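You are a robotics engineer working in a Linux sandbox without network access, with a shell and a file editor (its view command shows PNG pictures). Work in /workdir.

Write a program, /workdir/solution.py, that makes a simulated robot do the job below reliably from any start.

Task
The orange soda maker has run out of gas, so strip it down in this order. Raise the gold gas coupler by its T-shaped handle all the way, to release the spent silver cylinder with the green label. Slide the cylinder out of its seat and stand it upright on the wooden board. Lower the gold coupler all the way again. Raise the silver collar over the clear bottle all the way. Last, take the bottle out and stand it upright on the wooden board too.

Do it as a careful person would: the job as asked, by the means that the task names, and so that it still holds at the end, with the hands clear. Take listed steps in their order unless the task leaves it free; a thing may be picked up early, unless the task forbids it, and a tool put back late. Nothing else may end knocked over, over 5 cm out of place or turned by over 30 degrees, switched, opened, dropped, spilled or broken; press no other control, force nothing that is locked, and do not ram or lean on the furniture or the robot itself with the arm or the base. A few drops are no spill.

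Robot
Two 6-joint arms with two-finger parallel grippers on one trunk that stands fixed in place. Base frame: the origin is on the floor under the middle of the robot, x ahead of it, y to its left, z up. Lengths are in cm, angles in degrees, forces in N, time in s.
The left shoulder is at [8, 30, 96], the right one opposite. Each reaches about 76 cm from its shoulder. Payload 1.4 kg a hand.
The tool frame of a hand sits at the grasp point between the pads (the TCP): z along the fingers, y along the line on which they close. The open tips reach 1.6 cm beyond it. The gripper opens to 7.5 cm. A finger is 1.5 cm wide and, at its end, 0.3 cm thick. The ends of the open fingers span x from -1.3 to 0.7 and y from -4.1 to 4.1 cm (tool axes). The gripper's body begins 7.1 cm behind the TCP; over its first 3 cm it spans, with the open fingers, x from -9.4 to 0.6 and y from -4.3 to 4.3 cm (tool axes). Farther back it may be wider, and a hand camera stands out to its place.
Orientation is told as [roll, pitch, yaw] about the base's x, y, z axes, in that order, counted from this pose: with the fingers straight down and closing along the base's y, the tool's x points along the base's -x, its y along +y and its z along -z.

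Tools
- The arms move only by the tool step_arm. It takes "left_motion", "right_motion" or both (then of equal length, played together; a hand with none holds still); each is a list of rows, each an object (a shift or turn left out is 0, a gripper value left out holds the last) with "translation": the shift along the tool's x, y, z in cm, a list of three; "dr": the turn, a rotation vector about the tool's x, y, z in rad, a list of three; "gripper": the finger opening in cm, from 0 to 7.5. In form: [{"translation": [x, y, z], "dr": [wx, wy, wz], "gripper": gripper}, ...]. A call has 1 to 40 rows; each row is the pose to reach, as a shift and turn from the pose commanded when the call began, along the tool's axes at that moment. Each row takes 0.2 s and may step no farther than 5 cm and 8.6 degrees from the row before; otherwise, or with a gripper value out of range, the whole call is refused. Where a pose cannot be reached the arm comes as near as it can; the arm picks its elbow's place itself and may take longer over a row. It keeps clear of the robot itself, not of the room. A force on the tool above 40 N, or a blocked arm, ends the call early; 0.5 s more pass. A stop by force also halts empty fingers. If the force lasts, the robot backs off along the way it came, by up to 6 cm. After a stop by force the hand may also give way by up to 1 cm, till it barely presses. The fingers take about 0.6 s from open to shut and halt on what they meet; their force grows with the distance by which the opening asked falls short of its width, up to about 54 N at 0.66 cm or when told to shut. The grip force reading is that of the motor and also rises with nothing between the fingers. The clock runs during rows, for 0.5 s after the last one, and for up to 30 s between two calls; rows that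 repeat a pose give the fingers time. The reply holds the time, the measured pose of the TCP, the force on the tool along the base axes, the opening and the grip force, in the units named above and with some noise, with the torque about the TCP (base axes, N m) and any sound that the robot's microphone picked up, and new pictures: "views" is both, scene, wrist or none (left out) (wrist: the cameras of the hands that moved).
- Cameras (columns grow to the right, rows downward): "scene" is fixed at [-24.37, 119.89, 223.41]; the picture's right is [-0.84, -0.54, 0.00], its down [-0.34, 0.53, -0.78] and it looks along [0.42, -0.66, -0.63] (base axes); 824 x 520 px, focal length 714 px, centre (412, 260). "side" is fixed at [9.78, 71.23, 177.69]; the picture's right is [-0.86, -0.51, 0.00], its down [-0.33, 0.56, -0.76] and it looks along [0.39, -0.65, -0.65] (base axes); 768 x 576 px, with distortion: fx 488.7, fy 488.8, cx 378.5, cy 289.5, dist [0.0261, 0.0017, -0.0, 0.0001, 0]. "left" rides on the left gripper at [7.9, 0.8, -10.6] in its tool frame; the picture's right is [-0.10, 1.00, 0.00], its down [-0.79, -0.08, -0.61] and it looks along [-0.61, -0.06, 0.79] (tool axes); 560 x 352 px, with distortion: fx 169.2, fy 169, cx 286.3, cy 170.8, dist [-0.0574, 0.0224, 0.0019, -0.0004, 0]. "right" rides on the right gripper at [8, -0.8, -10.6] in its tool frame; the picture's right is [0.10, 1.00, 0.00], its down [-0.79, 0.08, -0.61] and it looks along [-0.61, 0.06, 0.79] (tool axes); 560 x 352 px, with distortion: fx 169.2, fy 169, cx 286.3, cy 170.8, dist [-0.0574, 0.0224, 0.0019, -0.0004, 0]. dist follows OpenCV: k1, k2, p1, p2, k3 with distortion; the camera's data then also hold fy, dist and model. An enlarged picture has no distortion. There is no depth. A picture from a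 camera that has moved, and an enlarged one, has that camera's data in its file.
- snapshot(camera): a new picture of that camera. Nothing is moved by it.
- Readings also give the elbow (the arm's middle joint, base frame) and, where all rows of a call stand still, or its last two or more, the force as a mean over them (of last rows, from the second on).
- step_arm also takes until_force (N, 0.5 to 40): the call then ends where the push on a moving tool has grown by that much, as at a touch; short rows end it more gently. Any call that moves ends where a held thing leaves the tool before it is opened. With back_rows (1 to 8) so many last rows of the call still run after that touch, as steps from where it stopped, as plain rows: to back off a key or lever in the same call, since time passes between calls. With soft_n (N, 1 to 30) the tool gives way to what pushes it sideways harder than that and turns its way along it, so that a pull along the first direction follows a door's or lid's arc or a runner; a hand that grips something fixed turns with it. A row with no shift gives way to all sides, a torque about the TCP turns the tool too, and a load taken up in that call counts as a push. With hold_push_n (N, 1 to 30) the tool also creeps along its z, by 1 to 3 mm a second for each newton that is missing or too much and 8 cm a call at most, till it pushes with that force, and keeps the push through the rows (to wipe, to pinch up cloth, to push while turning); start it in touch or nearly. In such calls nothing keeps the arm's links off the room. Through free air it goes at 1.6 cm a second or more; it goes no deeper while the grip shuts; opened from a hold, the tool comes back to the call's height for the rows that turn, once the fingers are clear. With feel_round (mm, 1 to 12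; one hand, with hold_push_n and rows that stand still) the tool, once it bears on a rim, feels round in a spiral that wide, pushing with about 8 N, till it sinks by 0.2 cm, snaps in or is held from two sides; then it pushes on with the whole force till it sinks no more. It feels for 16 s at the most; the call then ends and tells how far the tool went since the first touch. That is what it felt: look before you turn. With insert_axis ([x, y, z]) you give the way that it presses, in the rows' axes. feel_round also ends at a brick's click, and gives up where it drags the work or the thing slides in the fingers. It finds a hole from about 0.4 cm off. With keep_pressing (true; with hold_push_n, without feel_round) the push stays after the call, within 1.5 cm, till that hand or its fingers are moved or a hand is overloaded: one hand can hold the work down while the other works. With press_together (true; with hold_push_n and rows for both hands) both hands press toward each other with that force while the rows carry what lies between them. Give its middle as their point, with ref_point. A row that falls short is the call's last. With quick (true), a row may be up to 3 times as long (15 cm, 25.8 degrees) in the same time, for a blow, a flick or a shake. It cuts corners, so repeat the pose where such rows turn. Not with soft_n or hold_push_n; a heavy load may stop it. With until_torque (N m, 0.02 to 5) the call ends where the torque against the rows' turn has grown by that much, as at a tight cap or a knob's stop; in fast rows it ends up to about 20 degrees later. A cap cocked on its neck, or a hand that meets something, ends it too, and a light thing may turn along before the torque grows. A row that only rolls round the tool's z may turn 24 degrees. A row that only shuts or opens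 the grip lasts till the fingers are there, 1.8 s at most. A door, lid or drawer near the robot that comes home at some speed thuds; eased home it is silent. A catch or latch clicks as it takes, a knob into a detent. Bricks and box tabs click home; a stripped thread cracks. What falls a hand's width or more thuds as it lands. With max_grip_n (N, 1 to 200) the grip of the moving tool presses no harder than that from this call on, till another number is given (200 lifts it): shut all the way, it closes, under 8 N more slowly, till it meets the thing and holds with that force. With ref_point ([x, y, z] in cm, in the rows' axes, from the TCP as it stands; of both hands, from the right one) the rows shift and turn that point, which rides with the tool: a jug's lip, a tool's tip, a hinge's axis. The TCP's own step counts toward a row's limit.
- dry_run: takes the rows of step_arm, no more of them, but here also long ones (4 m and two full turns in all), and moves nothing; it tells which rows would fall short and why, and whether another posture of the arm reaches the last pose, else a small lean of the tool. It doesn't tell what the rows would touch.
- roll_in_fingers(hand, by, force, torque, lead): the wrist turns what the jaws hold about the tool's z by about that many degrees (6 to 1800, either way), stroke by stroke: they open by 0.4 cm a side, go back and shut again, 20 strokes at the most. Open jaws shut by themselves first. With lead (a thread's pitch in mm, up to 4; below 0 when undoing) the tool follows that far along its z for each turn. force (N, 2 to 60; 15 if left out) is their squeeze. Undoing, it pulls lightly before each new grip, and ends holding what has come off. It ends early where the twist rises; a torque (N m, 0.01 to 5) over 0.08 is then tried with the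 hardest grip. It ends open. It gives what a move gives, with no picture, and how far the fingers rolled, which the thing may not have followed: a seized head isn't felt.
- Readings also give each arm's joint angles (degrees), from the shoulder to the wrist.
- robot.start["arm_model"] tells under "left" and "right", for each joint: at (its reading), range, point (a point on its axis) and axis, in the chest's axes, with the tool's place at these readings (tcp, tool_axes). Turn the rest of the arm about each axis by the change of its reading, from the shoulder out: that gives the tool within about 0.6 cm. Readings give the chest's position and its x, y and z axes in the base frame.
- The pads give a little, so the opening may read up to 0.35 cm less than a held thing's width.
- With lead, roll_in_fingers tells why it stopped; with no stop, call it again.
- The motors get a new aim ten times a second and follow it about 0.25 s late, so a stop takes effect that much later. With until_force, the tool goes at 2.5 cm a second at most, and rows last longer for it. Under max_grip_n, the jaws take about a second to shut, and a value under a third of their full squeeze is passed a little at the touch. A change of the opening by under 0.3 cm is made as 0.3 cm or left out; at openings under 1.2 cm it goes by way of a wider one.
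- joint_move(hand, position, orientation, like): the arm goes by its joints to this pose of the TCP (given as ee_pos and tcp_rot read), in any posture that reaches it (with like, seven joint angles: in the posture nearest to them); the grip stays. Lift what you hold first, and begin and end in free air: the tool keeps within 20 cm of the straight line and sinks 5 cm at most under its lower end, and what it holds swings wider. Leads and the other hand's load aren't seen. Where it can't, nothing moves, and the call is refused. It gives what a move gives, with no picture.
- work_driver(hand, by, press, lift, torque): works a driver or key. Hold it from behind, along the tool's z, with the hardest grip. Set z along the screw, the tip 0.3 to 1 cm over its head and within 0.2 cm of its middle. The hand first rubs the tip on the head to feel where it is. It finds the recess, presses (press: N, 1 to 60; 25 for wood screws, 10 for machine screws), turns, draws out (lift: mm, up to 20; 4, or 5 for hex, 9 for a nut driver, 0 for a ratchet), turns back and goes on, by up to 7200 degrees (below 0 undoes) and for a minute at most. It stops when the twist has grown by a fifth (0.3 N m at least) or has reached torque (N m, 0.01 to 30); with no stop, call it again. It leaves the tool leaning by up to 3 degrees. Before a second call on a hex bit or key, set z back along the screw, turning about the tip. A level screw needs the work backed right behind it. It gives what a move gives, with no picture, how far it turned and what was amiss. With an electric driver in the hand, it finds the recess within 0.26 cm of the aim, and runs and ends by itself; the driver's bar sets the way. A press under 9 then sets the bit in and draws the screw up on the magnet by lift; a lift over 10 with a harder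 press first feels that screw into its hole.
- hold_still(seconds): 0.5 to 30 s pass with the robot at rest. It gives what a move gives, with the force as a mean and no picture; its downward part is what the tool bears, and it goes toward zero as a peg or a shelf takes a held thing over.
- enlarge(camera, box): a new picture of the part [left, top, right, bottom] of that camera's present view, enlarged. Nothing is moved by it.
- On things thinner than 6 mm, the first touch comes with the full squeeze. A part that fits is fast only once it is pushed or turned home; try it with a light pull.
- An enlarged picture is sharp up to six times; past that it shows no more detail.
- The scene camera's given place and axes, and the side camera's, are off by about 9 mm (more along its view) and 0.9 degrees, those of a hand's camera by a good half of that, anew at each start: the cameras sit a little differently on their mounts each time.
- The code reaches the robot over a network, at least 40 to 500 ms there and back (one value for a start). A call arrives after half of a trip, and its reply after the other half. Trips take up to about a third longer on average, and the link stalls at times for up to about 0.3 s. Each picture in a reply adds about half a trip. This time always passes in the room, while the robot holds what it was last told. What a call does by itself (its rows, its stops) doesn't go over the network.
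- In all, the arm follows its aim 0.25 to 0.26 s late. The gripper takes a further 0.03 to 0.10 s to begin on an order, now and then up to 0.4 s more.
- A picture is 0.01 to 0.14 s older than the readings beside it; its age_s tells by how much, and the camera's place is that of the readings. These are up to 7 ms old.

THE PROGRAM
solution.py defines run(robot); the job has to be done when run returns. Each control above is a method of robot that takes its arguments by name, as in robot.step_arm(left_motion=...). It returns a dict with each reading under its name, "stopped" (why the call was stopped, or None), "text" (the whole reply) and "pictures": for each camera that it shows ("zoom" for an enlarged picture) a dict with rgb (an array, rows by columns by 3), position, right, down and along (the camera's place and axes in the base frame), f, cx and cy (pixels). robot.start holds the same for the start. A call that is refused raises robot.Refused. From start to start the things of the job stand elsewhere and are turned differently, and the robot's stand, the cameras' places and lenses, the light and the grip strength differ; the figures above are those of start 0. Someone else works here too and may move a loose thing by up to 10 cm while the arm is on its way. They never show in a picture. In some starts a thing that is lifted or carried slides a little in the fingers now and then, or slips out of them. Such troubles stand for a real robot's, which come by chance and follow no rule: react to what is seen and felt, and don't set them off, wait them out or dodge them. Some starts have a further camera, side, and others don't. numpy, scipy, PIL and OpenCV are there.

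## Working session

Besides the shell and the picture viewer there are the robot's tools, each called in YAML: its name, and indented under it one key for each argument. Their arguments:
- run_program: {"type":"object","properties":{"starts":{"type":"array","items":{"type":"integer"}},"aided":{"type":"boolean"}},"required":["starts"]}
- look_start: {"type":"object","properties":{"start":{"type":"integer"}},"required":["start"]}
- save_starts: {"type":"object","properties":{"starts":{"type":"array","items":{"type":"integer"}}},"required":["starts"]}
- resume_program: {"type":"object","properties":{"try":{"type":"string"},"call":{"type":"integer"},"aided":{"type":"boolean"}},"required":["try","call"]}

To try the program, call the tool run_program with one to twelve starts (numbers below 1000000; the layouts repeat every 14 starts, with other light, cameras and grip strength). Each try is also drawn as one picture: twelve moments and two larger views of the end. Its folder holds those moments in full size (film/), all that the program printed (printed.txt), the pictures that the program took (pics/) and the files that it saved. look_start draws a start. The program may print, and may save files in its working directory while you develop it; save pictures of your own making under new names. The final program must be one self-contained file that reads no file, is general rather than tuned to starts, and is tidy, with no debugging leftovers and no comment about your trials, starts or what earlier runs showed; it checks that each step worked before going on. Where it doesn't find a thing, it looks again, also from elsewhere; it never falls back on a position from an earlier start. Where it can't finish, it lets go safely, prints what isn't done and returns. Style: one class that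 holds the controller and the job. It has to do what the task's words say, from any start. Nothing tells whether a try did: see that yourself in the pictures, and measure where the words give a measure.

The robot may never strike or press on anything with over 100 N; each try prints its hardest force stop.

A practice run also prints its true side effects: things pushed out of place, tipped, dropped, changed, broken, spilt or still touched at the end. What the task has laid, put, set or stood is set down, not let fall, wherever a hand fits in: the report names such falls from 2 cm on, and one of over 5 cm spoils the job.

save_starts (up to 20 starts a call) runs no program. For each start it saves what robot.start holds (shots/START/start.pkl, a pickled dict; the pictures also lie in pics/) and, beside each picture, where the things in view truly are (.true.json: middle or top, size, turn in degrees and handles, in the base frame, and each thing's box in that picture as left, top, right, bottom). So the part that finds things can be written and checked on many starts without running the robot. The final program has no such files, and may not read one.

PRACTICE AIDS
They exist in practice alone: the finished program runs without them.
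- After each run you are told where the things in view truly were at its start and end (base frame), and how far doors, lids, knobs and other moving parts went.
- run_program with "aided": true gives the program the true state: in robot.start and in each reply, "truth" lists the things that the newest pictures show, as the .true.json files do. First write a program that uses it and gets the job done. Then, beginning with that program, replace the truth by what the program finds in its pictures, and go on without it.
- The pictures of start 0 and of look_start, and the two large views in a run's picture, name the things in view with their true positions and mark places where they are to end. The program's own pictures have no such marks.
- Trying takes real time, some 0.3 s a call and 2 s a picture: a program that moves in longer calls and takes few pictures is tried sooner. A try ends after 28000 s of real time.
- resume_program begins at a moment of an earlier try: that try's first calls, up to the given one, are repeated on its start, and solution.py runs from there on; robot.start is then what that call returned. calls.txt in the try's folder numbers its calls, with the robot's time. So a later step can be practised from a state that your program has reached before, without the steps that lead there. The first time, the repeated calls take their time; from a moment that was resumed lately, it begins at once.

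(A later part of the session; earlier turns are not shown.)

View /workdir/a.png

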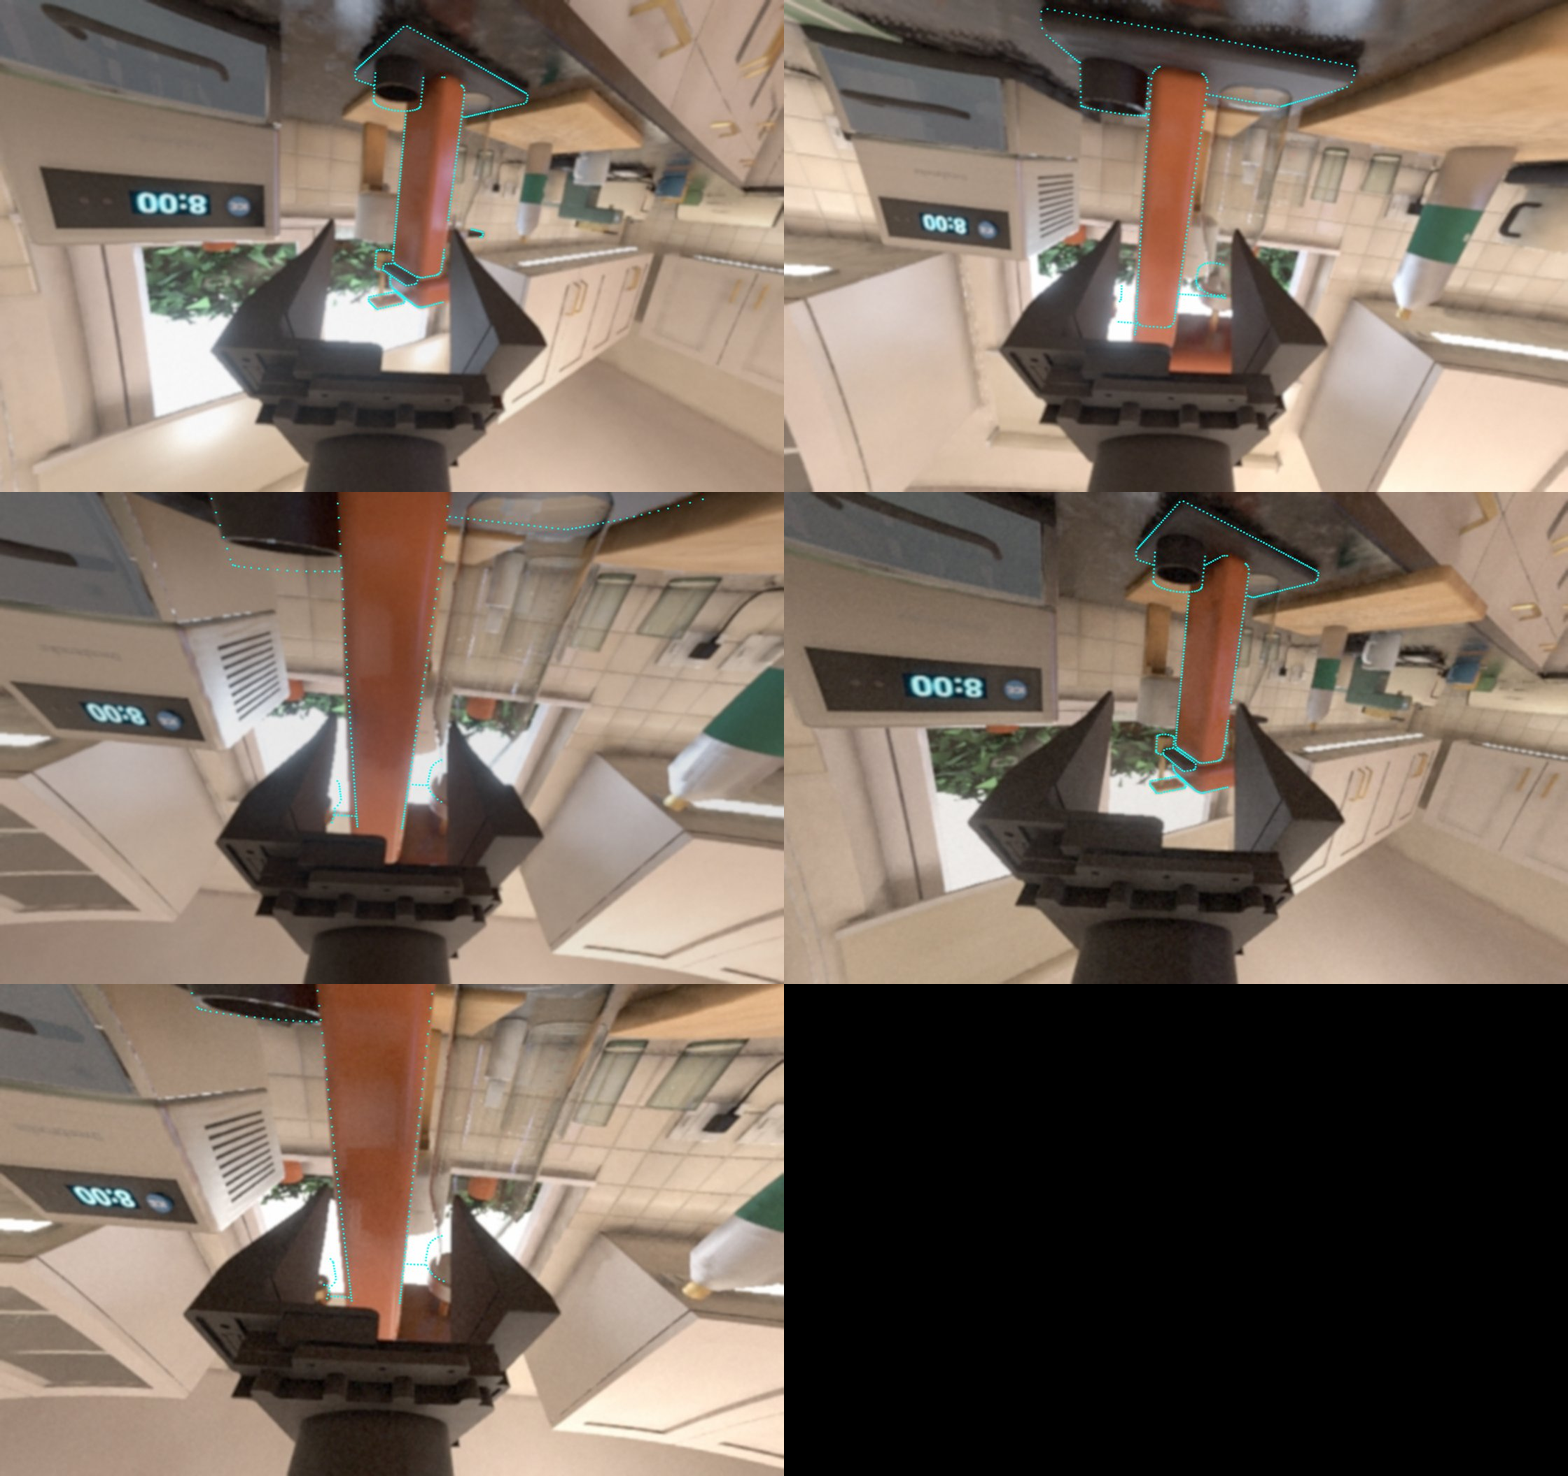

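```bash
cd /workdir && wc -l src/*.py && cat src/1_head.py
```

```text
   471 src/1_head.py
   700 src/2_ctl.py
   159 src/2_ctl_old.py
   457 src/2_ctl_v2.py
   465 src/2_ctl_v3.py
   677 src/2_ctl_v4.py
    93 src/dev.py
  3022 total
"""Strip down the soda maker: gas coupler up, cylinder onto the board, coupler down,
collar up, bottle onto the board.

Things are found by fitting the outlines of solid models to the pictures. The job is
planned in the machine's frame: the origin lies on the worktop under the machine's middle,
x points away from the robot, y towards the bottle's side and z up. Lengths are in cm.
"""
import re
from contextlib import suppress
from functools import partial

import cv2
import numpy as np
from scipy.linalg import expm
from scipy.spatial import ConvexHull
from scipy.spatial.transform import Rotation

X, Y, Z = np.eye(3)

# The things of the job, in the machine's frame.
PLATE_SIZE = np.array([14.0, 25.0, 1.6])
PLATE_TOP = PLATE_SIZE[2]
SEAT = {"cylinder": np.array([0.0, -8.5, PLATE_TOP]), "bottle": np.array([0.0, 6.2, PLATE_TOP])}
CUP_DEPTH = 4.0
CYLINDER_HEIGHT = 27.2
BOARD_SIZE = np.array([36.0, 25.0, 2.2])
TRAVEL = {"coupler": 5.2, "collar": 4.5}
USUAL_WORKTOP = 91.0
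WIDTH = {"coupler": 1.15, "collar": 1.15, "column": 5.25, "cylinder": 5.8, "bottle": 4.05}
FOOT_RADIUS = {"cylinder": 2.9, "bottle": 3.9}
GRASP_HEIGHT = {"cylinder": 14.4, "bottle": 21.2}
# Where a hand stops to look on its way in: the distance left, and how far it dips for that.
STOPS = {"coupler": ((10, 0), (5, 0)), "collar": ((10, 0), (5, 0)), "column": ((12, 20), (5, 0)),
         "cylinder": ((14, 20), (7, 0)), "bottle": ((13, 0), (6.5, 0))}
OPENING = {"coupler": (3.6, 3.0), "collar": (3.6, 3.0), "column": (7.2, 7.2),  # going in, going out
           "cylinder": (7.5, 7.5), "bottle": (6.0, 7.5)}
SQUEEZE = {"bottle": 25}
USUAL_WEIGHT = {"cylinder": 13.6, "bottle": 2.1}  # N, as the arm's sag shows it
OUTSIDE = np.array([-8.0, -17.5, 3.0])  # where the cylinder is clear of the machine
BOTTLE_OUT = np.array([-4.4, 8.8, 3.5])  # where the bottle is clear of the collar
COLUMN_HOLD = np.array([-3.2, -1.75, 12.5])
WAYSIDE = np.array([-10.9, 7.0, 0.0])  # where the right hand leaves it for the left one
BOARD_PLACE = {"cylinder": np.array([8.0, 41.0, 2.2]), "bottle": np.array([-7.0, 25.0, 2.2])}
WORK_AREA = np.array([[x, y, 0] for x in (-26, 24) for y in (-24, 60)]
                     + [[x, y, 38] for x in (-14, 10) for y in (-20, 45)])

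# Outline of one open finger as the hand's camera sees it, in the tool's frame.
FINGER_OUTLINE = np.array([[-3.65, 3.75, -3.0], [-2.35, 3.75, -1.0], [-0.61, 3.75, 1.29],
                           [0.5, 3.75, 1.23], [0.55, 3.95, 1.23], [0.6, 4.13, 0.0],
                           [0.6, 4.41, -1.5], [0.6, 5.05, -3.0]])
OPEN = 7.5
HAND_LENGTH, WRIST_REACH = 16.7, 57.0
JOINT_ERROR = np.array([0.7, 1.5, 0.0, 1.8, 1.8, 1.3, 3.5])  # degrees by which a reading may be off
JOINT_STIFFNESS = 100 * np.array([80, 80, np.inf, 80, 40, 10, 10])  # N cm per radian
MOST_FORCE = 36.0
FAIR_FIT, GOOD_FIT, CLOSE_FIT = 0.25, 0.4, 0.55
LIKELY, SURE = 0.55, 0.66


class Setback(Exception):
    """A step did not go as planned and has to be begun anew."""


# ---------------------------------------------------------------- geometry

def frame(position=(0, 0, 0), rotation=None):
    pose = np.eye(4)
    pose[:3, 3] = position
    if rotation is not None:
        pose[:3, :3] = rotation
    return pose


def apply(pose, points):
    return np.asarray(points, float) @ pose[:3, :3].T + pose[:3, 3]


def turn(axis, degrees):
    return Rotation.from_rotvec(np.radians(degrees) * np.asarray(axis, float)).as_matrix()


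def rotvec(rotation):
    return Rotation.from_matrix(rotation).as_rotvec()


def difference(start, end):
    """The shift and the turn that lead from one pose to another."""
    return np.r_[end[:3, 3] - start[:3, 3], rotvec(end[:3, :3] @ start[:3, :3].T)]


def nudged(pose, change):
    return frame(pose[:3, 3] + change[:3], Rotation.from_rotvec(change[3:]).as_matrix() @ pose[:3, :3])


def row(step):
    return {"translation": step[:3, 3].tolist(), "dr": rotvec(step[:3, :3]).tolist()}


def hand_axes(yaw, dip=0.0, roll=0.0):
    """Tool axes with the fingers along yaw, dipped by dip; at roll 0 the camera hangs below."""
    return turn(Z, yaw) @ turn(Y, dip) @ turn(X, roll) @ turn(Y, 90)


def heading(yaw, descent=0.0):
    return turn(Z, yaw) @ X - descent * Z


def grid(half, spacing):
    """Level offsets that fill a square."""
    ticks = np.arange(-half, half + spacing / 2, spacing)
    return np.array([[x, y, 0.0] for x in ticks for y in ticks])


def beyond(pose, size, points):
    """How far points lie outside the footprint of a slab; negative inside it."""
    return (np.abs(apply(np.linalg.inv(pose), points)[..., :2]) - size[:2] / 2).max(axis=-1)


def shifts(spread, axes=(X, Y, Z)):
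    """Twists of the shifts that a fit may make, each as long as its likely size."""
    return [np.r_[spread * axis, 0, 0, 0] for axis in axes]


def turns(degrees, pivot, axes=(X, Y, Z)):
    """Twists of the turns about a pivot that a fit may make."""
    return [np.radians(degrees) * np.r_[np.cross(pivot, axis), axis] for axis in axes]


def motion_of(twist):
    matrix = np.zeros((4, 4))
    matrix[:3, :3] = np.cross(np.eye(3), twist[3:])
    matrix[:3, 3] = twist[:3]
    return expm(matrix)


# ---------------------------------------------------------------- solid models

def solid(points, colour=None):
    """A convex solid; one with a colour guides the coarse search of a fit."""
    planes = np.unique(ConvexHull(points).equations.round(4), axis=0)
    return {"points": np.asarray(points, float), "planes": planes, "colour": colour}


def box(low, high, radius, colour=None):
    low, high = np.array(low, float), np.array(high, float)
    octant = np.sin(np.pi / 8 * np.array([[i, j, 4 - i - j] for i in range(5) for j in range(5 - i)]))
    octant /= np.linalg.norm(octant, axis=1, keepdims=True)
    corner = (high - low) / 2 - radius + radius * octant
    signs = [(a, b, c) for a in (-1, 1) for b in (-1, 1) for c in (-1, 1)]
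    return solid(np.vstack([(low + high) / 2 + corner * sign for sign in signs]), colour)


def lathe(profile, colour=None):
    """A round solid about z, from pairs of radius and height."""
    angle = np.linspace(0, 2 * np.pi, 32, endpoint=False)
    ring = np.c_[np.cos(angle), np.sin(angle), 0 * angle]
    return solid(np.vstack([radius * ring + height * Z for radius, height in profile]), colour)


def placed(solids, pose):
    inverse = np.linalg.inv(pose)
    return [dict(s, points=apply(pose, s["points"]), planes=s["planes"] @ inverse) for s in solids]


PLATE = box(PLATE_SIZE * [-0.5, -0.5, 0], PLATE_SIZE * [0.5, 0.5, 1], 0.5)
BODY = [box([-4.5, -4.5, 1.6], [4.5, 0.75, 31.6], 1.1, "orange"),
        box([-5.17, -4.5, 31.55], [5.17, 11.15, 37.0], 1.7, "orange"),
        box([-1.56, -10.1, 36.1], [1.56, -4.6, 37.0], 0.2),
        *placed([lathe([(3.38, 0.0), (3.38, CUP_DEPTH)])], frame(SEAT["cylinder"]))]
SLIDERS = {"coupler": [box([-7.96, -9.57, 29.25], [-1.4, -7.43, 30.35], 0.4, "black"),
                       *placed([lathe([(1.38, 26.25), (1.38, 28.8)])], frame(SEAT["cylinder"]))],
           "collar": [box([-1.8, 8.8, 24.77], [1.8, 13.5, 25.86], 0.4, "black"),
                      *placed([lathe([(2.5, 22.7), (2.7, 23.0), (2.7, 24.75), (2.5, 25.05)])],
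                              frame(SEAT["bottle"]))]}
LOOSE = {"cylinder": [lathe([(2.92, 8.0), (2.92, 15.5)], "green"),
                      lathe([(2.9, 0.0), (2.9, 22.0), (1.24, 25.05)]),
                      lathe([(0.85, 25.05), (0.85, CYLINDER_HEIGHT)])],
         "bottle": [lathe([(3.9, 0.0), (3.9, 14.05), (2.04, 20.5)]),
                    lathe([(2.04, 20.5), (2.04, 22.5)])]}
BOARD = [box(BOARD_SIZE * [-0.5, -0.5, 0], BOARD_SIZE * [0.5, 0.5, 1], 0.6, "wood")]


def gripper_hulls(opening):
    """Corner points of the two fingers and of the gripper's body, in the tool's frame."""
    finger = np.array([[0.7, 0, 1.4], [-0.7, 0, 1.4], [0.7, 0.3, 1.4], [0.7, 2.7, -5.5],
                       [0.7, 0, -6], [-6, 0, -6], [-6, 1.5, -6]]) + opening / 2 * Y
    body = [[x, y, z] for x in (-9.4, -0.5) for y in (-5, 5) for z in (-6, -12)]
    return [finger, finger * [1, -1, 1], np.array(body, float)]


# ---------------------------------------------------------------- pictures

def ramp(value, low, high):
    return np.clip((value - low) / (high - low), 0, 1)


def make_view(picture):
    """A picture with its camera's pose and with a map for each colour that is looked for."""
    rgb = cv2.GaussianBlur(picture["rgb"].astype(np.float32), (0, 0), 0.7)
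    red, green, blue = np.moveaxis(rgb, 2, 0)
    log = np.log(rgb + 15)
    light = log.mean(axis=2)
    usual = np.median(light)
    redness = (red - green) / (red + 10)
    yellowness = np.log((green + 8) / (blue + 8)) - 0.6 * np.log((red + 8) / (green + 8))
    axes = np.column_stack([picture["right"], picture["down"], picture["along"]])
    return {"pose": frame(picture["position"], Rotation.from_matrix(axes).as_matrix()),
            "focal": np.array([picture["f"], picture.get("fy", picture["f"])]),
            "centre": np.array([picture["cx"], picture["cy"]]) - 0.5,
            "dist": picture.get("dist", np.zeros(5)),
            "log": log,
            "clear": np.ones(light.shape, np.float32),
            "orange": ramp(redness, 0.33, 0.55),
            "green": ramp((np.minimum(green, 1.4 * blue) - red) / (green + 10), 0.05, 0.35),
            "wood": (ramp(yellowness, 0.04, 0.16) * ramp(light - usual, -0.4, 0.0)
                     * ramp(redness, 0.45, 0.35)),
            "black": ramp(light - usual, 0.3, -0.9) * ramp(redness, 0.5, 0.3)}


def in_camera(view, points):
    return (points - view["pose"][:3, 3]) @ view["pose"][:3, :3]


def project(view, points):
    local = in_camera(view, points)
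    x, y = np.clip(local[:, :2] / np.maximum(local[:, 2:], 0.1), -3, 3).T
    k1, k2, p1, p2, k3 = view["dist"]
    r2 = x * x + y * y
    gain = 1 + r2 * (k1 + r2 * (k2 + r2 * k3))
    bent = np.c_[x * gain + 2 * p1 * x * y + p2 * (r2 + 2 * x * x),
                 y * gain + 2 * p2 * x * y + p1 * (r2 + 2 * y * y)]
    return bent * view["focal"] + view["centre"]


def read(image, pixels, outside=0.0):
    """An image's values at an array of pixels of two or three dimensions."""
    values = cv2.remap(image, np.array(pixels, np.float32, ndmin=3), None, cv2.INTER_LINEAR,
                       borderMode=cv2.BORDER_CONSTANT, borderValue=outside)
    return values[0] if pixels.ndim == 2 else values


def hidden(points, eye, blocker, margin):
    """Which points lie in or behind a solid, grown by a margin, as seen from the eye."""
    normals, offsets = blocker["planes"][:, :3], blocker["planes"][:, 3]
    slope = (points - eye) @ normals.T
    crossing = (margin - offsets - normals @ eye) / np.where(np.abs(slope) < 1e-9, 1e-9, slope)
    enter = np.where(slope < 0, crossing, -np.inf).max(axis=1)
    leave = np.where(slope > 0, crossing, np.inf).min(axis=1)
    return (enter < leave) & (enter < 1) & (leave > 0)


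def outline(view, solids, blockers=(), spacing=0.5):
    """The visible points of the solids' outlines, their directions and their colours."""
    eye = view["pose"][:3, 3]
    points, tangents, colours = [np.zeros((0, 3))], [np.zeros((0, 3))], []
    for part in solids:
        local = in_camera(view, part["points"])
        ahead = local[:, 2] > 1
        if ahead.sum() < 8:
            continue
        corners = part["points"][ahead][ConvexHull(local[ahead, :2] / local[ahead, 2:]).vertices]
        sides = np.roll(corners, -1, axis=0) - corners
        lengths = np.linalg.norm(sides, axis=1)
        ends = np.cumsum(lengths)
        along = np.arange(spacing / 2, ends[-1], spacing)
        side = np.searchsorted(ends, along)
        tangent = sides[side] / lengths[side, None]
        point = corners[side] + tangent * (along - ends[side] + lengths[side])[:, None]
        seen = read(view["clear"], project(view, point)) > 0.99
        for other in [*solids, *blockers]:
            if other is not part and seen.any():
                margin = -0.1 if part["colour"] == "green" else 0.1
                seen[seen] = ~hidden(point[seen], eye, other, margin)
        points.append(point[seen])
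        tangents.append(tangent[seen])
        colours += [part["colour"]] * int(seen.sum())
    return np.vstack(points), np.vstack(tangents), np.array(colours, object)


def linearise(view, points, tangents, twists):
    """Pixels, outward normals, pixels per cm and the pixels' change under each twist."""
    pixels = project(view, points)
    along = project(view, points + 0.01 * tangents) - pixels
    normals = along[:, ::-1] * [1, -1] / np.maximum(np.linalg.norm(along, axis=1, keepdims=True), 1e-9)
    scale = view["focal"][0] / in_camera(view, points)[:, 2]
    change = [(project(view, points + 1e-3 * (t[:3] + np.cross(t[3:], points))) - pixels) / 1e-3
              for t in twists]
    return pixels, normals, scale, np.array(change)


def search_colours(view, outline_, twists, amounts, spread, band):
    """The step in the twists that best puts each colour inside its outline and not outside."""
    points, tangents, colours = outline_
    pixels, normals, scale, change = linearise(view, points, tangents, twists)
    reach = np.maximum(band * scale, 1.5)
    maps = {}
    for colour in set(colours) - {None}:
        blurred = cv2.GaussianBlur(view[colour], (0, 0), 0.6 * float(np.median(reach)))
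        maps[colour] = np.where(view["clear"] > 0, blurred, np.nan).astype(np.float32)
    random = np.random.default_rng(0)
    mean, cover = np.zeros(len(twists)), spread ** 2 * np.eye(len(twists))
    for _ in range(8):
        steps = random.multivariate_normal(mean, cover, 400)
        score = -0.002 * len(points) * ((amounts + steps) ** 2).sum(axis=1) / np.sqrt(len(twists))
        for colour, image in maps.items():
            own = colours == colour
            moved = pixels[own] + np.tensordot(steps, change[:, own], 1)
            out = normals[own] * reach[own, None]
            score += np.nansum(read(image, moved - out, np.nan) - read(image, moved + out, np.nan), axis=1)
        best = steps[np.argsort(score)[-40:]]
        mean, cover = best.mean(axis=0), 0.15 * cover + np.atleast_2d(np.cov(best.T))
    return mean


def nearest_edges(view, pixels, normals, window, darker_inside=False):
    """For each pixel: how far along its normal the strongest edge lies, and whether there is one."""
    ticks = np.linspace(-1, 1, 25)
    line = pixels[:, None] + (window[:, None] * ticks)[..., None] * normals[:, None]
    step = read(view["log"], line + normals[:, None]) - read(view["log"], line - normals[:, None])
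    strength = step.mean(axis=2) * np.sqrt(3) if darker_inside else np.linalg.norm(step, axis=2)
    peak = np.argmax(strength * (1 - 0.3 * ticks ** 2), axis=1)
    inner = np.clip(peak, 1, len(ticks) - 2)
    before, top, after = (strength[np.arange(len(peak)), inner + k] for k in (-1, 0, 1))
    fine = np.clip(0.5 * (before - after) / np.minimum(before - 2 * top + after, -1e-6), -0.5, 0.5)
    return window * (ticks[inner] + fine * (ticks[1] - ticks[0])), (peak == inner) & (top > 0.1)


def fit(view, trace, twists, bands=(1.2, 0.5), windows=(0.6, 0.45, 0.3, 0.3, 0.25), darker_inside=False):
    """Move a model by the given twists until its outline lies on the picture's edges.

    trace(view) gives the model's outline. Returns the model's motion and the share of the
    outline that then has an edge right on it.
    """
    twists = np.array(twists)
    amounts, share = np.zeros(len(twists)), 0.0
    for stage, size in enumerate([*bands, *windows]):
        moved = dict(view, pose=motion_of(-amounts @ twists) @ view["pose"])
        points, tangents, colours = trace(moved)
        if len(points) < 12:
            return np.eye(4), 0.0
        if stage < len(bands):
            amounts += search_colours(moved, (points, tangents, colours), twists, amounts,
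                                      1.3 if stage == 0 else 0.5, size)
            continue
        pixels, normals, scale, change = linearise(moved, points, tangents, twists)
        window = np.maximum(size * scale, 2.0 + 2 * size)
        offset, found = nearest_edges(moved, pixels, normals, window, darker_inside)
        slopes = (change * normals).sum(axis=2).T
        step = np.zeros(len(twists))
        for _ in range(4):
            misfit = (offset - slopes @ step) / (0.4 * window)
            weight = found / (1 + misfit ** 2) ** 2 / (0.8 ** 2 + (0.1 * scale) ** 2)
            step = np.linalg.solve(slopes.T @ (slopes * weight[:, None]) + np.eye(len(twists)),
                                   slopes.T @ (weight * offset) - amounts)
        amounts += step
        share = np.mean(found & (np.abs(offset - slopes @ step) < np.maximum(0.12 * scale, 0.8)))
    return motion_of(amounts @ twists), share


def fit_solids(view, solids, twists, blockers=(), **stages):
    return fit(view, lambda moved: outline(moved, solids, blockers), twists, **stages)


def best_fit(view, solids, twists, blockers=()):
    """The best of the fits that begin with a wide, a narrow and no search for the colours."""
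    return max((fit_solids(view, solids, twists, blockers, bands=bands) for bands in ((), (0.5,), (1.2, 0.5))),
               key=lambda result: result[1])


def edge_maps(view):
    """For each of twelve directions, a map of where the picture changes just along it."""
    if "edges" not in view:
        across, down = (cv2.Sobel(view["log"], cv2.CV_32F, *order) / 4 for order in ((1, 0), (0, 1)))
        steps = [np.linalg.norm(float(np.cos(angle)) * across + float(np.sin(angle)) * down, axis=2)
                 for angle in np.radians(np.arange(0, 180, 15))]
        view["edges"] = np.array([cv2.dilate(ramp(steps[k] - 3 * steps[k - 6], 0.02, 0.08), np.ones((3, 3)))
                                  for k in range(12)])
    return view["edges"]


def evidence(view, solids, blockers, offsets):
    """How well the picture shows the solids' outline at some offsets from their place, and how much of it."""
    points, tangents, colours = outline(view, solids, blockers)
    if len(points) < 12:
        return np.zeros(len(offsets)), 0.0
    normals = linearise(view, points, tangents, [])[1]
    direction = np.round(np.degrees(np.arctan2(normals[:, 1], normals[:, 0])) / 15).astype(int) % 12
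    pixels = project(view, (offsets[:, None] + points).reshape(-1, 3)).reshape(len(offsets), -1, 2)
    columns, rows = np.moveaxis(np.clip(pixels + 0.5, 0, np.array(view["clear"].shape[::-1]) - 1).astype(int), 2, 0)
    score = edge_maps(view)[direction, rows, columns]
    inside, outside = (pixels + side * 2.5 * normals for side in (-1, 1))
    score -= (colours == "green") * 0.6 * (1 - read(view["green"], inside))
    score -= (colours == "black") * 0.6 * (read(view["log"], inside) > read(view["log"], outside)).mean(axis=2)
    whole = sum(np.ptp(part["points"], axis=0).sum() for part in solids)
    return (score * read(view["clear"], pixels)).mean(axis=1), min(1.0, 0.5 * len(points) / whole)


def finger_outline(_view):
    """Points along the outlines of both open fingers, in the tool's frame."""
    sides = np.diff(FINGER_OUTLINE, axis=0)
    points = np.vstack([FINGER_OUTLINE[:-1] + share * sides for share in np.arange(0.1, 1, 0.2)])
    tangents = np.tile(sides / np.linalg.norm(sides, axis=1, keepdims=True), (5, 1))
    return (np.vstack([points, points * [1, -1, 1]]), np.vstack([tangents, tangents * [-1, 1, -1]]),
            np.array(["black"] * 2 * len(points), object))


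def mask_gripper(view, mount, opening):
    """Mark the part of a hand camera's picture that its own gripper covers."""
    own = dict(view, pose=mount)
    for corners in gripper_hulls(opening):
        hull = cv2.convexHull(project(own, corners).round().astype(np.int32))
        cv2.fillConvexPoly(view["clear"], hull, 0.0)
    view["clear"] = cv2.erode(view["clear"], np.ones((7, 7)), borderValue=0.0)


def search_machine(view):
    """The machine's likeliest pose in the base frame, and how well it fits the picture."""
    spots = np.array([[x, y, USUAL_WORKTOP] for x in np.arange(30, 95, 2.0) for y in np.arange(-55, 55, 2.0)])
    inside = np.array([[x, -2, z] for x in (-3, 3) for z in range(6, 32, 4)]
                      + [[x, y, 35] for x in (-3, 0, 3) for y in range(-3, 11, 3)])
    score = sum(read(view["orange"], project(view, spots + point)) for point in inside)
    results = []
    for _ in range(3):
        spot = spots[np.argmax(score)]
        score[np.linalg.norm(spots - spot, axis=1) < 10] = 0
        twists = shifts(3, (X, Y)) + shifts(1.5, [Z]) + turns(10, spot, [Z]) + turns(0.6, spot)
        motion, share = fit_solids(view, placed(BODY[:2], frame(spot)), twists,
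                                   placed(LOOSE["bottle"], frame(spot + SEAT["bottle"]))
                                   + placed(LOOSE["cylinder"], frame(spot + SEAT["cylinder"])),
                                   bands=(2.0, 1.0, 0.5))
        pose = motion @ frame(spot)
        results.append((share * np.mean(read(view["orange"], project(view, apply(pose, inside)))), pose))
    quality, pose = max(results, key=lambda result: result[0])
    return pose, quality


def search_board(view, blockers):
    """The board's likeliest pose in the machine's frame, and how well it fits the picture."""
    spots = (grid(60, 1.0) + [0, 25, BOARD_SIZE[2]]).reshape(121, 121, 3)
    wood = read(view["wood"], project(view, spots.reshape(-1, 3))).reshape(121, 121)
    cover, pose = -np.inf, None
    for yaw in range(0, 180, 6):
        outside = beyond(frame(rotation=turn(Z, yaw)), BOARD_SIZE, grid(26, 1.0)).reshape(53, 53)
        kernel = (outside < 0) - 1.3 * ((outside > 0) & (outside < 4))
        score = cv2.filter2D(wood, -1, kernel, borderType=cv2.BORDER_CONSTANT) / np.prod(BOARD_SIZE[:2])
        if score.max() > cover:
            cover, pose = score.max(), frame(spots.reshape(-1, 3)[score.argmax()] * [1, 1, 0], turn(Z, yaw))
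    motion, share = fit_solids(view, placed(BOARD, pose), shifts(2, (X, Y)) + turns(5, pose[:3, 3], [Z]),
                               blockers)
    return motion @ pose, min(1.5 * cover, share)


def search_standing(views, name, near, ground, blockers):
    """The likeliest foot of an upright thing around a place, and how well the views show it there."""
    feet = ground(near + grid(14.85, 0.3)).reshape(100, 100, 3)
    shown, in_view = np.zeros((100, 100)), np.full((100, 100), 0.2)
    for view in views:
        score, part = np.zeros((2, 100, 100))
        for tile in [np.s_[i:i + 20, j:j + 20] for i in range(0, 100, 20) for j in range(0, 100, 20)]:
            middle = feet[tile][10, 10]
            scores, part[tile] = evidence(view, placed(LOOSE[name], frame(middle)), blockers,
                                          feet[tile].reshape(-1, 3) - middle)
            score[tile] = scores.reshape(20, 20)
        shown += part * (score + cv2.dilate(score, np.ones((3, 3)))) / 2
        in_view += part
    quality = shown / in_view
    for blocker in blockers:
        distance = ((feet + 12 * Z) @ blocker["planes"][:, :3].T + blocker["planes"][:, 3]).max(axis=2)
        quality[distance < FOOT_RADIUS[name] - 0.5] = 0
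    best = np.argmax(quality - 0.005 * np.linalg.norm(feet - near, axis=2))
    return feet.reshape(-1, 3)[best], quality.ravel()[best]
```

```bash
cd /workdir && sed -n 1,420p src/2_ctl.py
```

```text
# ---------------------------------------------------------------- the controller and the job

class SodaMakerJob:
    SIDE = {"left": 1, "right": -1}
    # For each slider: the hand that works it, its grasp on the lowered handle, and its way there.
    HANDLE = {"coupler": ("right", frame([-4.4, -8.5, 29.8], hand_axes(55, 0, -90)), heading(55)),
              "collar": ("left", frame([0.0, 12.9, 25.3], hand_axes(-68, 0, 90)), heading(-35))}
    NO_ERROR = np.zeros(10)  # of the seven joints' readings, and of the machine's place
    MOST_ROUNDS = 16

    def __init__(self, robot):
        self.robot = robot
        self.reading = dict(robot.start)
        self.aim = {hand: self.read_pose(hand) for hand in self.SIDE}
        self.error = dict.fromkeys(self.SIDE, self.NO_ERROR)
        self.bearings = dict(self.error)
        self.mount = {hand: self.calibrate(hand) for hand in self.SIDE}
        self.parked = set()
        self.adrift = set()
        self.way_out = {}
        self.sight = {}
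        self.machine = None
        self.board = None
        self.raised = dict.fromkeys(TRAVEL, 0.0)
        self.effort = dict.fromkeys(TRAVEL, 6.0)
        self.standing = dict(SEAT)
        self.unseen = set()
        self.held = {}
        self.weight = dict(USUAL_WEIGHT)

    # ------------------------------------------------------------ where the hands are

    def read_pose(self, hand):
        angles = Rotation.from_euler("xyz", self.reading[hand + "_tcp_rot"], degrees=True)
        return frame(self.reading[hand + "_ee_pos"], angles.as_matrix() @ np.diag([-1, 1, -1]))

    def joint_twists(self, hand, angles):
        """Each joint's twist per degree, and the arm's whole motion from its model's posture."""
        model, motion, twists = self.robot.start["arm_model"][hand], np.eye(4), []
        for point, axis, zero, angle in zip(model["point"], model["axis"], model["at"], angles):
            point = apply(motion, np.add(point, self.reading["chest position"]))
            twists.append(turns(1, point, [motion[:3, :3] @ axis])[0])
            motion = motion_of((angle - zero) * twists[-1]) @ motion
        return np.array(twists), motion

    def posture(self, hand, pose):
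        """The joint angles for a pose in the base frame, and how each joint moves the tool there."""
        angles = np.array(self.reading[hand + "_joint angles"])
        twists, motion = self.joint_twists(hand, angles)
        tool = np.linalg.inv(motion) @ self.read_pose(hand)
        for _ in range(12):
            now = motion @ tool
            jacobian = np.c_[twists[:, :3] + np.cross(twists[:, 3:], now[:3, 3]), twists[:, 3:]]
            change = np.linalg.lstsq(jacobian.T, difference(now, pose), rcond=1e-4)[0]
            if np.abs(change).max() < 0.1:
                break
            angles = angles + change * min(1, 15 / np.abs(change).max())
            twists, motion = self.joint_twists(hand, angles)
        return angles, jacobian

    def bend(self, hand, angles, change):
        """The tool's motion when the joints turn on from some angles."""
        return self.joint_twists(hand, angles + change)[1] @ np.linalg.inv(self.joint_twists(hand, angles)[1])

    def pose(self, hand):
        """The hand's pose in the machine's frame, freed of the errors that its camera has seen."""
        error = self.error[hand]
        true = self.bend(hand, self.reading[hand + "_joint angles"], error[:7]) @ self.read_pose(hand)
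        return np.linalg.inv(self.machine) @ frame(error[7:]) @ true

    def told_pose(self, hand, pose):
        """What the hand's readings will be at a pose in the machine's frame."""
        error = self.error[hand]
        true = frame(-error[7:]) @ self.machine @ pose
        return self.bend(hand, self.posture(hand, true)[0], -error[:7]) @ true

    def correct(self, hand, true_pose):
        """Lay the gap between the hand's believed and true pose to its likeliest causes."""
        sizes = np.r_[JOINT_ERROR, 1.2, 1.2, 1.2]
        effects = sizes[:, None] * np.vstack([self.posture(hand, self.read_pose(hand))[1], shifts(1)])
        for _ in range(3):
            gap = difference(self.machine @ self.pose(hand), self.machine @ true_pose)
            spread = effects.T @ effects + np.diag([0.1, 0.1, 0.1, 0.005, 0.005, 0.005]) ** 2
            self.error[hand] = self.error[hand] + sizes * (effects @ np.linalg.solve(spread, gap))

    def from_shoulder(self, hand, places):
        """The level offsets of places from the arm's first joint."""
        point = np.add(self.robot.start["arm_model"][hand]["point"][0], self.reading["chest position"])
        return (places - apply(np.linalg.inv(self.machine), point))[..., :2]

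    def facing(self, hand, place):
        """The yaw at which the hand points from its shoulder to a place."""
        x, y = self.from_shoulder(hand, place)
        return np.degrees(np.arctan2(y, x))

    def strained(self, hand, pose, force):
        """The aim that keeps the soft arm at a pose in the base frame while it presses with a force."""
        angles, jacobian = self.posture(hand, pose)
        torques = np.degrees(jacobian[:, :3]) @ force
        return self.bend(hand, angles, np.degrees(torques / JOINT_STIFFNESS)) @ pose

    def sag(self, hand):
        """How far the hand sinks for each newton that it bears."""
        pose = self.read_pose(hand)
        return (self.strained(hand, pose, Z) - pose)[2, 3]

    def load(self, hand):
        """The weight that the hand bears, by how far it hangs below its aim."""
        return (self.aim[hand] - self.read_pose(hand))[2, 3] / self.sag(hand)

    # ------------------------------------------------------------ moving

    def step(self, rows, **options):
        reply = self.robot.step_arm(**{hand + "_motion": rows[hand] for hand in rows}, **options)
        self.reading.update(reply)
        return reply

    def steer(self, routes, pace=3.0, spin=7.0):
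        """Lead the aim of one hand, or of both in step, through poses in the base frame."""
        paths = {hand: [self.aim[hand]] for hand in routes}
        for goals in zip(*routes.values()):
            legs = [difference(paths[hand][-1], goal) for hand, goal in zip(routes, goals)]
            count = 1 + int(max(max(np.linalg.norm(leg[:3]) / pace, np.linalg.norm(leg[3:]) / np.radians(spin))
                                for leg in legs))
            for path, leg in zip(paths.values(), legs):
                path += [nudged(path[-1], leg * k / count) for k in range(1, count + 1)]
        for first in range(1, len(next(iter(paths.values()))), 40):
            rows = {hand: [row(np.linalg.inv(self.aim[hand]) @ pose) for pose in path[first:first + 40]]
                    for hand, path in paths.items()}
            reply = self.step(rows)
            short = re.search(r"as far as the arm can: row (\d+)", reply["text"])
            for hand, path in paths.items():
                done = int(short[1]) if short else len(rows[hand])
                self.aim[hand] = self.read_pose(hand) if reply["stopped"] else path[first - 1 + done]
            if short or reply["stopped"]:
                self.adrift.update(paths)
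                raise Setback(reply["stopped"] or "a pose was out of reach")

    def travel(self, hand, *poses, **speeds):
        """Move through poses in the machine's frame, making up for the hand's present lag."""
        self.unpark(hand)
        lag = difference(self.read_pose(hand), self.aim[hand])
        self.steer({hand: [nudged(self.told_pose(hand, pose), lag) for pose in poses]}, **speeds)

    def reach(self, hand, goal, within=(0.2, 0.3), slack=np.inf, **speeds):
        """Travel, then take up what friction and load leave of the way, on the level and in height."""
        for _ in range(4):
            self.travel(hand, goal, **speeds)
            miss = difference(self.pose(hand), goal)
            level = np.linalg.norm(miss[:2])
            if level > slack:
                raise Setback(f"something holds the {hand} hand back")
            if level < within[0] and abs(miss[2]) < within[1] and np.linalg.norm(miss[3:]) < np.radians(1.5):
                break
            slack, speeds = min(slack, max(1.2, level)), {"pace": 1.0}

    def hop(self, hand, *stages):
        """Move through stages of (pose, upward force, rows) in a single call.

        Under a heavy load the soft arm hangs too far below its aim to rest in the air,
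        so such a move has to lead from one support to the next without a break.
        """
        pose, force, aims = self.pose(hand), self.load(hand), []
        for goal, final_force, count in stages:
            for share in np.arange(1, count + 1) / count:
                between = self.told_pose(hand, nudged(pose, share * difference(pose, goal)))
                aims.append(self.strained(hand, between, (force + share * (final_force - force)) * Z))
            pose, force = goal, final_force
        self.steer({hand: aims}, pace=4.9, spin=8.4)

    def relax(self, *hands):
        self.steer({hand: [self.read_pose(hand)] for hand in hands}, pace=1.5)

    def set_fingers(self, hand, opening, force=200):
        if abs(self.reading[hand + "_grip_width"] - opening) > 0.1:
            self.step({hand: [{"gripper": opening}]}, max_grip_n=force)
        return self.reading[hand + "_grip_width"]

    def let_go(self, hand):
        """Open the fingers and draw back the way they came in."""
        opening, back = self.way_out[hand]
        self.set_fingers(hand, opening)
        self.held.pop(hand, None)
        self.travel(hand, self.pose(hand) @ frame(back), pace=1.5)
        del self.way_out[hand]

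    def ready_pose(self, hand):
        """A pose clear of the worktop, from which the hand's camera overlooks the job."""
        return frame([30, 35 * self.SIDE[hand], 114], hand_axes(-20 * self.SIDE[hand], 38))

    def park_pose(self, hand):
        """A pose to the side, where the arm hides nothing from the fixed cameras."""
        return frame([13, 64 * self.SIDE[hand], 102], hand_axes(78 * self.SIDE[hand], 60))

    def anchor(self, hand):
        """Command the parked hand's pose outright, since a stop leaves its aim only roughly known."""
        pose = self.aim[hand]
        angles = Rotation.from_matrix(pose[:3, :3] @ np.diag([-1, 1, -1])).as_euler("xyz", degrees=True)
        self.reading.update(self.robot.joint_move(hand=hand, position=pose[:3, 3].tolist(), orientation=angles.tolist(),
                                                  like=list(self.reading[hand + "_joint angles"])))
        self.adrift.remove(hand)

    def park(self, *hands):
        routes = {hand: [self.ready_pose(hand), self.park_pose(hand)] for hand in hands if hand not in self.parked}
        if routes:
            self.steer(routes)
        for hand in routes:
            self.parked.add(hand)
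            self.error[hand] = self.bearings[hand]
            if hand in self.adrift:
                self.anchor(hand)

    def unpark(self, hand):
        if hand in self.parked:
            self.parked.remove(hand)
            self.steer({hand: [self.ready_pose(hand)]}, pace=4.0, spin=8.0)

    # ------------------------------------------------------------ what is known of the scene

    def seated(self, name):
        return name in self.standing and np.linalg.norm(self.standing[name] - SEAT[name]) < 1.5

    def position(self, name):
        """How far a slider, a loose thing or the column is from where its model has it."""
        return self.standing.get(name, self.raised.get(name, 0.0) * Z)

    def scene(self, without=None):
        """The solids that may hide something; the clear bottle hides nothing."""
        solids = list(BODY)
        for name, model in {**SLIDERS, "cylinder": LOOSE["cylinder"]}.items():
            if name != without and name in {**self.raised, **self.standing}:
                solids += placed(model, frame(self.position(name)))
        return solids

    def fit_machine(self, view, twists):
        """Fit the machine, with those of its parts whose place is sure, to a view."""
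        solids, blockers = [PLATE, *BODY], []
        for name, height in self.raised.items():
            if height in (0, TRAVEL[name]):
                solids += placed(SLIDERS[name], frame(height * Z))
        if self.seated("cylinder"):
            solids += placed(LOOSE["cylinder"], frame(SEAT["cylinder"]))
        elif "cylinder" in self.standing:
            blockers = placed(LOOSE["cylinder"], frame(self.standing["cylinder"]))
        return best_fit(view, solids, twists, blockers)

    def ground(self, points):
        """Points brought to the level of what lies below them: board, machine's plate or worktop."""
        points = np.array(points, float)
        points[..., 2] = np.maximum(PLATE_TOP * (beyond(np.eye(4), PLATE_SIZE, points) < 0),
                                    BOARD_SIZE[2] * (beyond(self.board, BOARD_SIZE, points) < 0))
        return points

    def on_board(self, name, foot):
        return beyond(self.board, BOARD_SIZE, foot) < -FOOT_RADIUS[name]

    def board_places(self):
        """Places well within the board that the left hand reaches."""
        xs, ys = (np.linspace(6.5 - half, half - 6.5, 25) for half in BOARD_SIZE[:2] / 2)
        places = apply(self.board, [[x, y, BOARD_SIZE[2]] for x in xs for y in ys])
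        radius = np.linalg.norm(self.from_shoulder("left", places), axis=1)
        return places[radius < max(63, radius.min() + 1)]

    def place_for(self, name):
        """The place on the board for a thing: near the one wished for, and clear of the other thing."""
        places = self.board_places()
        cost = np.linalg.norm(places - BOARD_PLACE[name], axis=1)
        for other, foot in self.standing.items():
            if other != name:
                cost += 5 * np.maximum(15 - np.linalg.norm(places - foot, axis=1), 0)
        return places[cost.argmin()]

    # ------------------------------------------------------------ seeing with the hands

    def calibrate(self, hand):
        """Where the hand's camera truly sits on the tool, from the sight of the open fingers."""
        view = make_view(self.robot.start["pictures"][hand])
        view["pose"] = np.linalg.inv(self.read_pose(hand)) @ view["pose"]
        twists = shifts(0.5) + turns(0.25, view["pose"][:3, 3])
        motion, _ = fit(view, finger_outline, twists, bands=(0.3, 0.15),
                        windows=(0.25, 0.2, 0.1, 0.1), darker_inside=True)
        return np.linalg.inv(motion) @ view["pose"]

    def hand_view(self, hand, pose=None):
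        view = make_view(self.step({hand: [{}]}, views="wrist")["pictures"][hand])
        view["pose"] = (self.pose(hand) if pose is None else pose) @ self.mount[hand]
        mask_gripper(view, self.mount[hand], self.reading[hand + "_grip_width"])
        return view

    def locate(self, hand, doubt):
        """Correct the hand's pose by its camera's view of the machine."""
        view, pose = self.hand_view(hand), self.pose(hand)
        motion, share = self.fit_machine(view, shifts(0.8 * doubt) + turns(1.8 * doubt, pose[:3, 3]))
        if share < GOOD_FIT:
            raise Setback(f"the {hand} hand's camera does not see the machine where it was")
        self.correct(hand, np.linalg.inv(motion) @ pose)
        return dict(view, pose=np.linalg.inv(motion) @ view["pose"])

    def overview(self, hand):
        """Take the hand's bearings from a place where its camera sees the whole machine."""
        side = self.SIDE[hand]
        self.travel(hand, frame([-21, 17 * side - 2, 20], hand_axes(-28 * side, 25)))
        self.set_fingers(hand, OPEN)
        self.bearings[hand] = self.NO_ERROR
        view = self.locate(hand, 2.0)
        self.bearings[hand] = self.error[hand]
        return view

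    def find_slider(self, view, name):
        """How far a view shows a slider to be raised."""
        others = self.scene(name)
        guess = max(np.linspace(0, TRAVEL[name], 25), key=lambda height: evidence(
            view, placed(SLIDERS[name], frame(height * Z)), others, grid(0.15, 0.15))[0].mean())
        motion, _ = fit_solids(view, placed(SLIDERS[name], frame(guess * Z)),
                               shifts(0.3, [Z]) + shifts(0.15, (X, Y)), others, bands=())
        return guess + motion[2, 3]

    def find_cylinder(self, hand, doubt):
        """See from close by where the cylinder stands, and by it how high and how level the hand is."""
        view, pose, foot = self.hand_view(hand), self.pose(hand), self.standing["cylinder"]
        others, offsets = self.scene("cylinder"), grid(3 * doubt, 0.25)
        scores, _ = evidence(view, placed(LOOSE["cylinder"], frame(foot)), others, offsets)
        foot = foot + offsets[np.argmax(scores - 0.02 * np.linalg.norm(offsets, axis=1))]
        twists = shifts(0.8, (X, Y)) + shifts(0.6 * doubt, [Z]) + turns(2 * doubt, pose[:3, 3], (X, Y))
        motion, share = best_fit(view, placed(LOOSE["cylinder"], frame(foot)), twists, others)
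        if share < GOOD_FIT:
            raise Setback("the cylinder does not stand where it was")
        true = np.linalg.inv(motion) @ pose
        shift = (pose - true)[:3, 3] * [1, 1, 0]
        self.correct(hand, frame(shift) @ true)
        self.standing["cylinder"] = foot + shift

    def look_at(self, hand, name, doubt):
        """See just how the hand lies to what it is about to grasp."""
        if name == "cylinder" and not self.seated(name):
            self.find_cylinder(hand, doubt)
            return
        view = self.locate(hand, doubt)
        if name == "bottle":
            foot, across = self.standing[name], self.pose(hand)[:3, 1] * [1, 1, 0]
            motion, share = fit_solids(view, placed(LOOSE[name], frame(foot)), shifts(0.5, [across]),
                                       self.scene(), bands=())
            if share < FAIR_FIT:
                raise Setback("the bottle does not stand where it was")
            self.standing[name] = apply(motion, foot)
        elif name in self.raised and self.raised[name] not in (0, TRAVEL[name]):
            self.raised[name] = self.find_slider(view, name)

    def find_held(self, hand):
        """See how the held thing sits in the fingers."""
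        name, seat = self.held[hand]
        view, pose = self.hand_view(hand), self.pose(hand)
        down, closing, ahead = pose[:3, :3].T
        twists = (shifts(0.8, [down]) + shifts(0.3, [ahead]) + shifts(0.15, [closing])
                  + turns(4, pose[:3, 3], [closing]) + turns(1.5, pose[:3, 3], [ahead]))
        motion, share = best_fit(view, placed(LOOSE[name], pose @ seat), twists)
        if share > GOOD_FIT:
            change = difference(pose, motion @ pose)
            change[3:] *= max(0, 1 - np.radians(4) / np.linalg.norm(change[3:]))
            self.held[hand] = (name, np.linalg.inv(pose) @ nudged(pose, change) @ seat)

    # ------------------------------------------------------------ surveying the worktop

    def move_frame(self, machine):
        """Take a new pose for the machine; what stands apart from it stays where it is."""
        machine = frame(machine[:3, 3], turn(Z, np.degrees(rotvec(machine[:3, :3])[2])))
        for name, foot in self.standing.items():
            if not self.seated(name):
                self.standing[name] = apply(np.linalg.inv(machine) @ self.machine, foot)
        self.machine = machine

    def find_machine(self):
        """Search the whole worktop for the machine: with the fixed cameras, else with the hands'."""
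        found = {camera: search_machine(make_view(self.robot.snapshot(camera=camera)["pictures"][camera]))
                 for camera in ("scene", "side") if camera in self.robot.start["pictures"]}
        ranked = sorted(found, key=lambda camera: -found[camera][1])
        self.sight = {camera: np.linalg.inv(found[camera][0]) for camera in ranked if found[camera][1] > FAIR_FIT}
        if not self.sight:
            for hand in self.SIDE:
                self.unpark(hand)
                found[hand] = search_machine(self.hand_view(hand, self.read_pose(hand)))
            self.park(*self.SIDE)
        pose, quality = max(found.values(), key=lambda result: result[1])
        if quality < FAIR_FIT:
            raise Setback("the soda maker is not to be seen")
        self.move_frame(pose)

    def fixed_view(self, camera):
        """A fixed camera's enlarged view of the machine and the board."""
        whole = make_view(self.robot.start["pictures"][camera])
        corners = project(dict(whole, pose=self.sight[camera] @ whole["pose"]), WORK_AREA)
        bounds = np.clip([corners.min(axis=0), corners.max(axis=0)], 0, whole["clear"].shape[::-1])
        view = make_view(self.robot.enlarge(camera=camera, box=bounds.astype(int).ravel().tolist())["pictures"]["zoom"])
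        return dict(view, pose=self.sight[camera] @ view["pose"])

    def follow_machine(self):
        """The views of the fixed cameras that still see the machine, each set right by it."""
        views = []
        for camera in self.sight:
            view = self.fixed_view(camera)
            motion, share = self.fit_machine(view, shifts(1.0, (X, Y)) + turns(3, np.zeros(3), [Z]))
            if share > GOOD_FIT:
                self.sight[camera] = np.linalg.inv(motion) @ self.sight[camera]
                if not views:
                    self.move_frame(np.linalg.inv(self.sight[camera]))
                views.append(dict(view, pose=np.linalg.inv(motion) @ view["pose"]))
        return views

    def lookouts(self):
        """Sets of views of the worktop: the fixed cameras' first, then the hands' from elsewhere."""
        views = self.follow_machine()
        if not views:
            self.find_machine()
            views = self.follow_machine()
        yield views
        for hand in self.SIDE:
            with suppress(Setback):
                self.unpark(hand)
```

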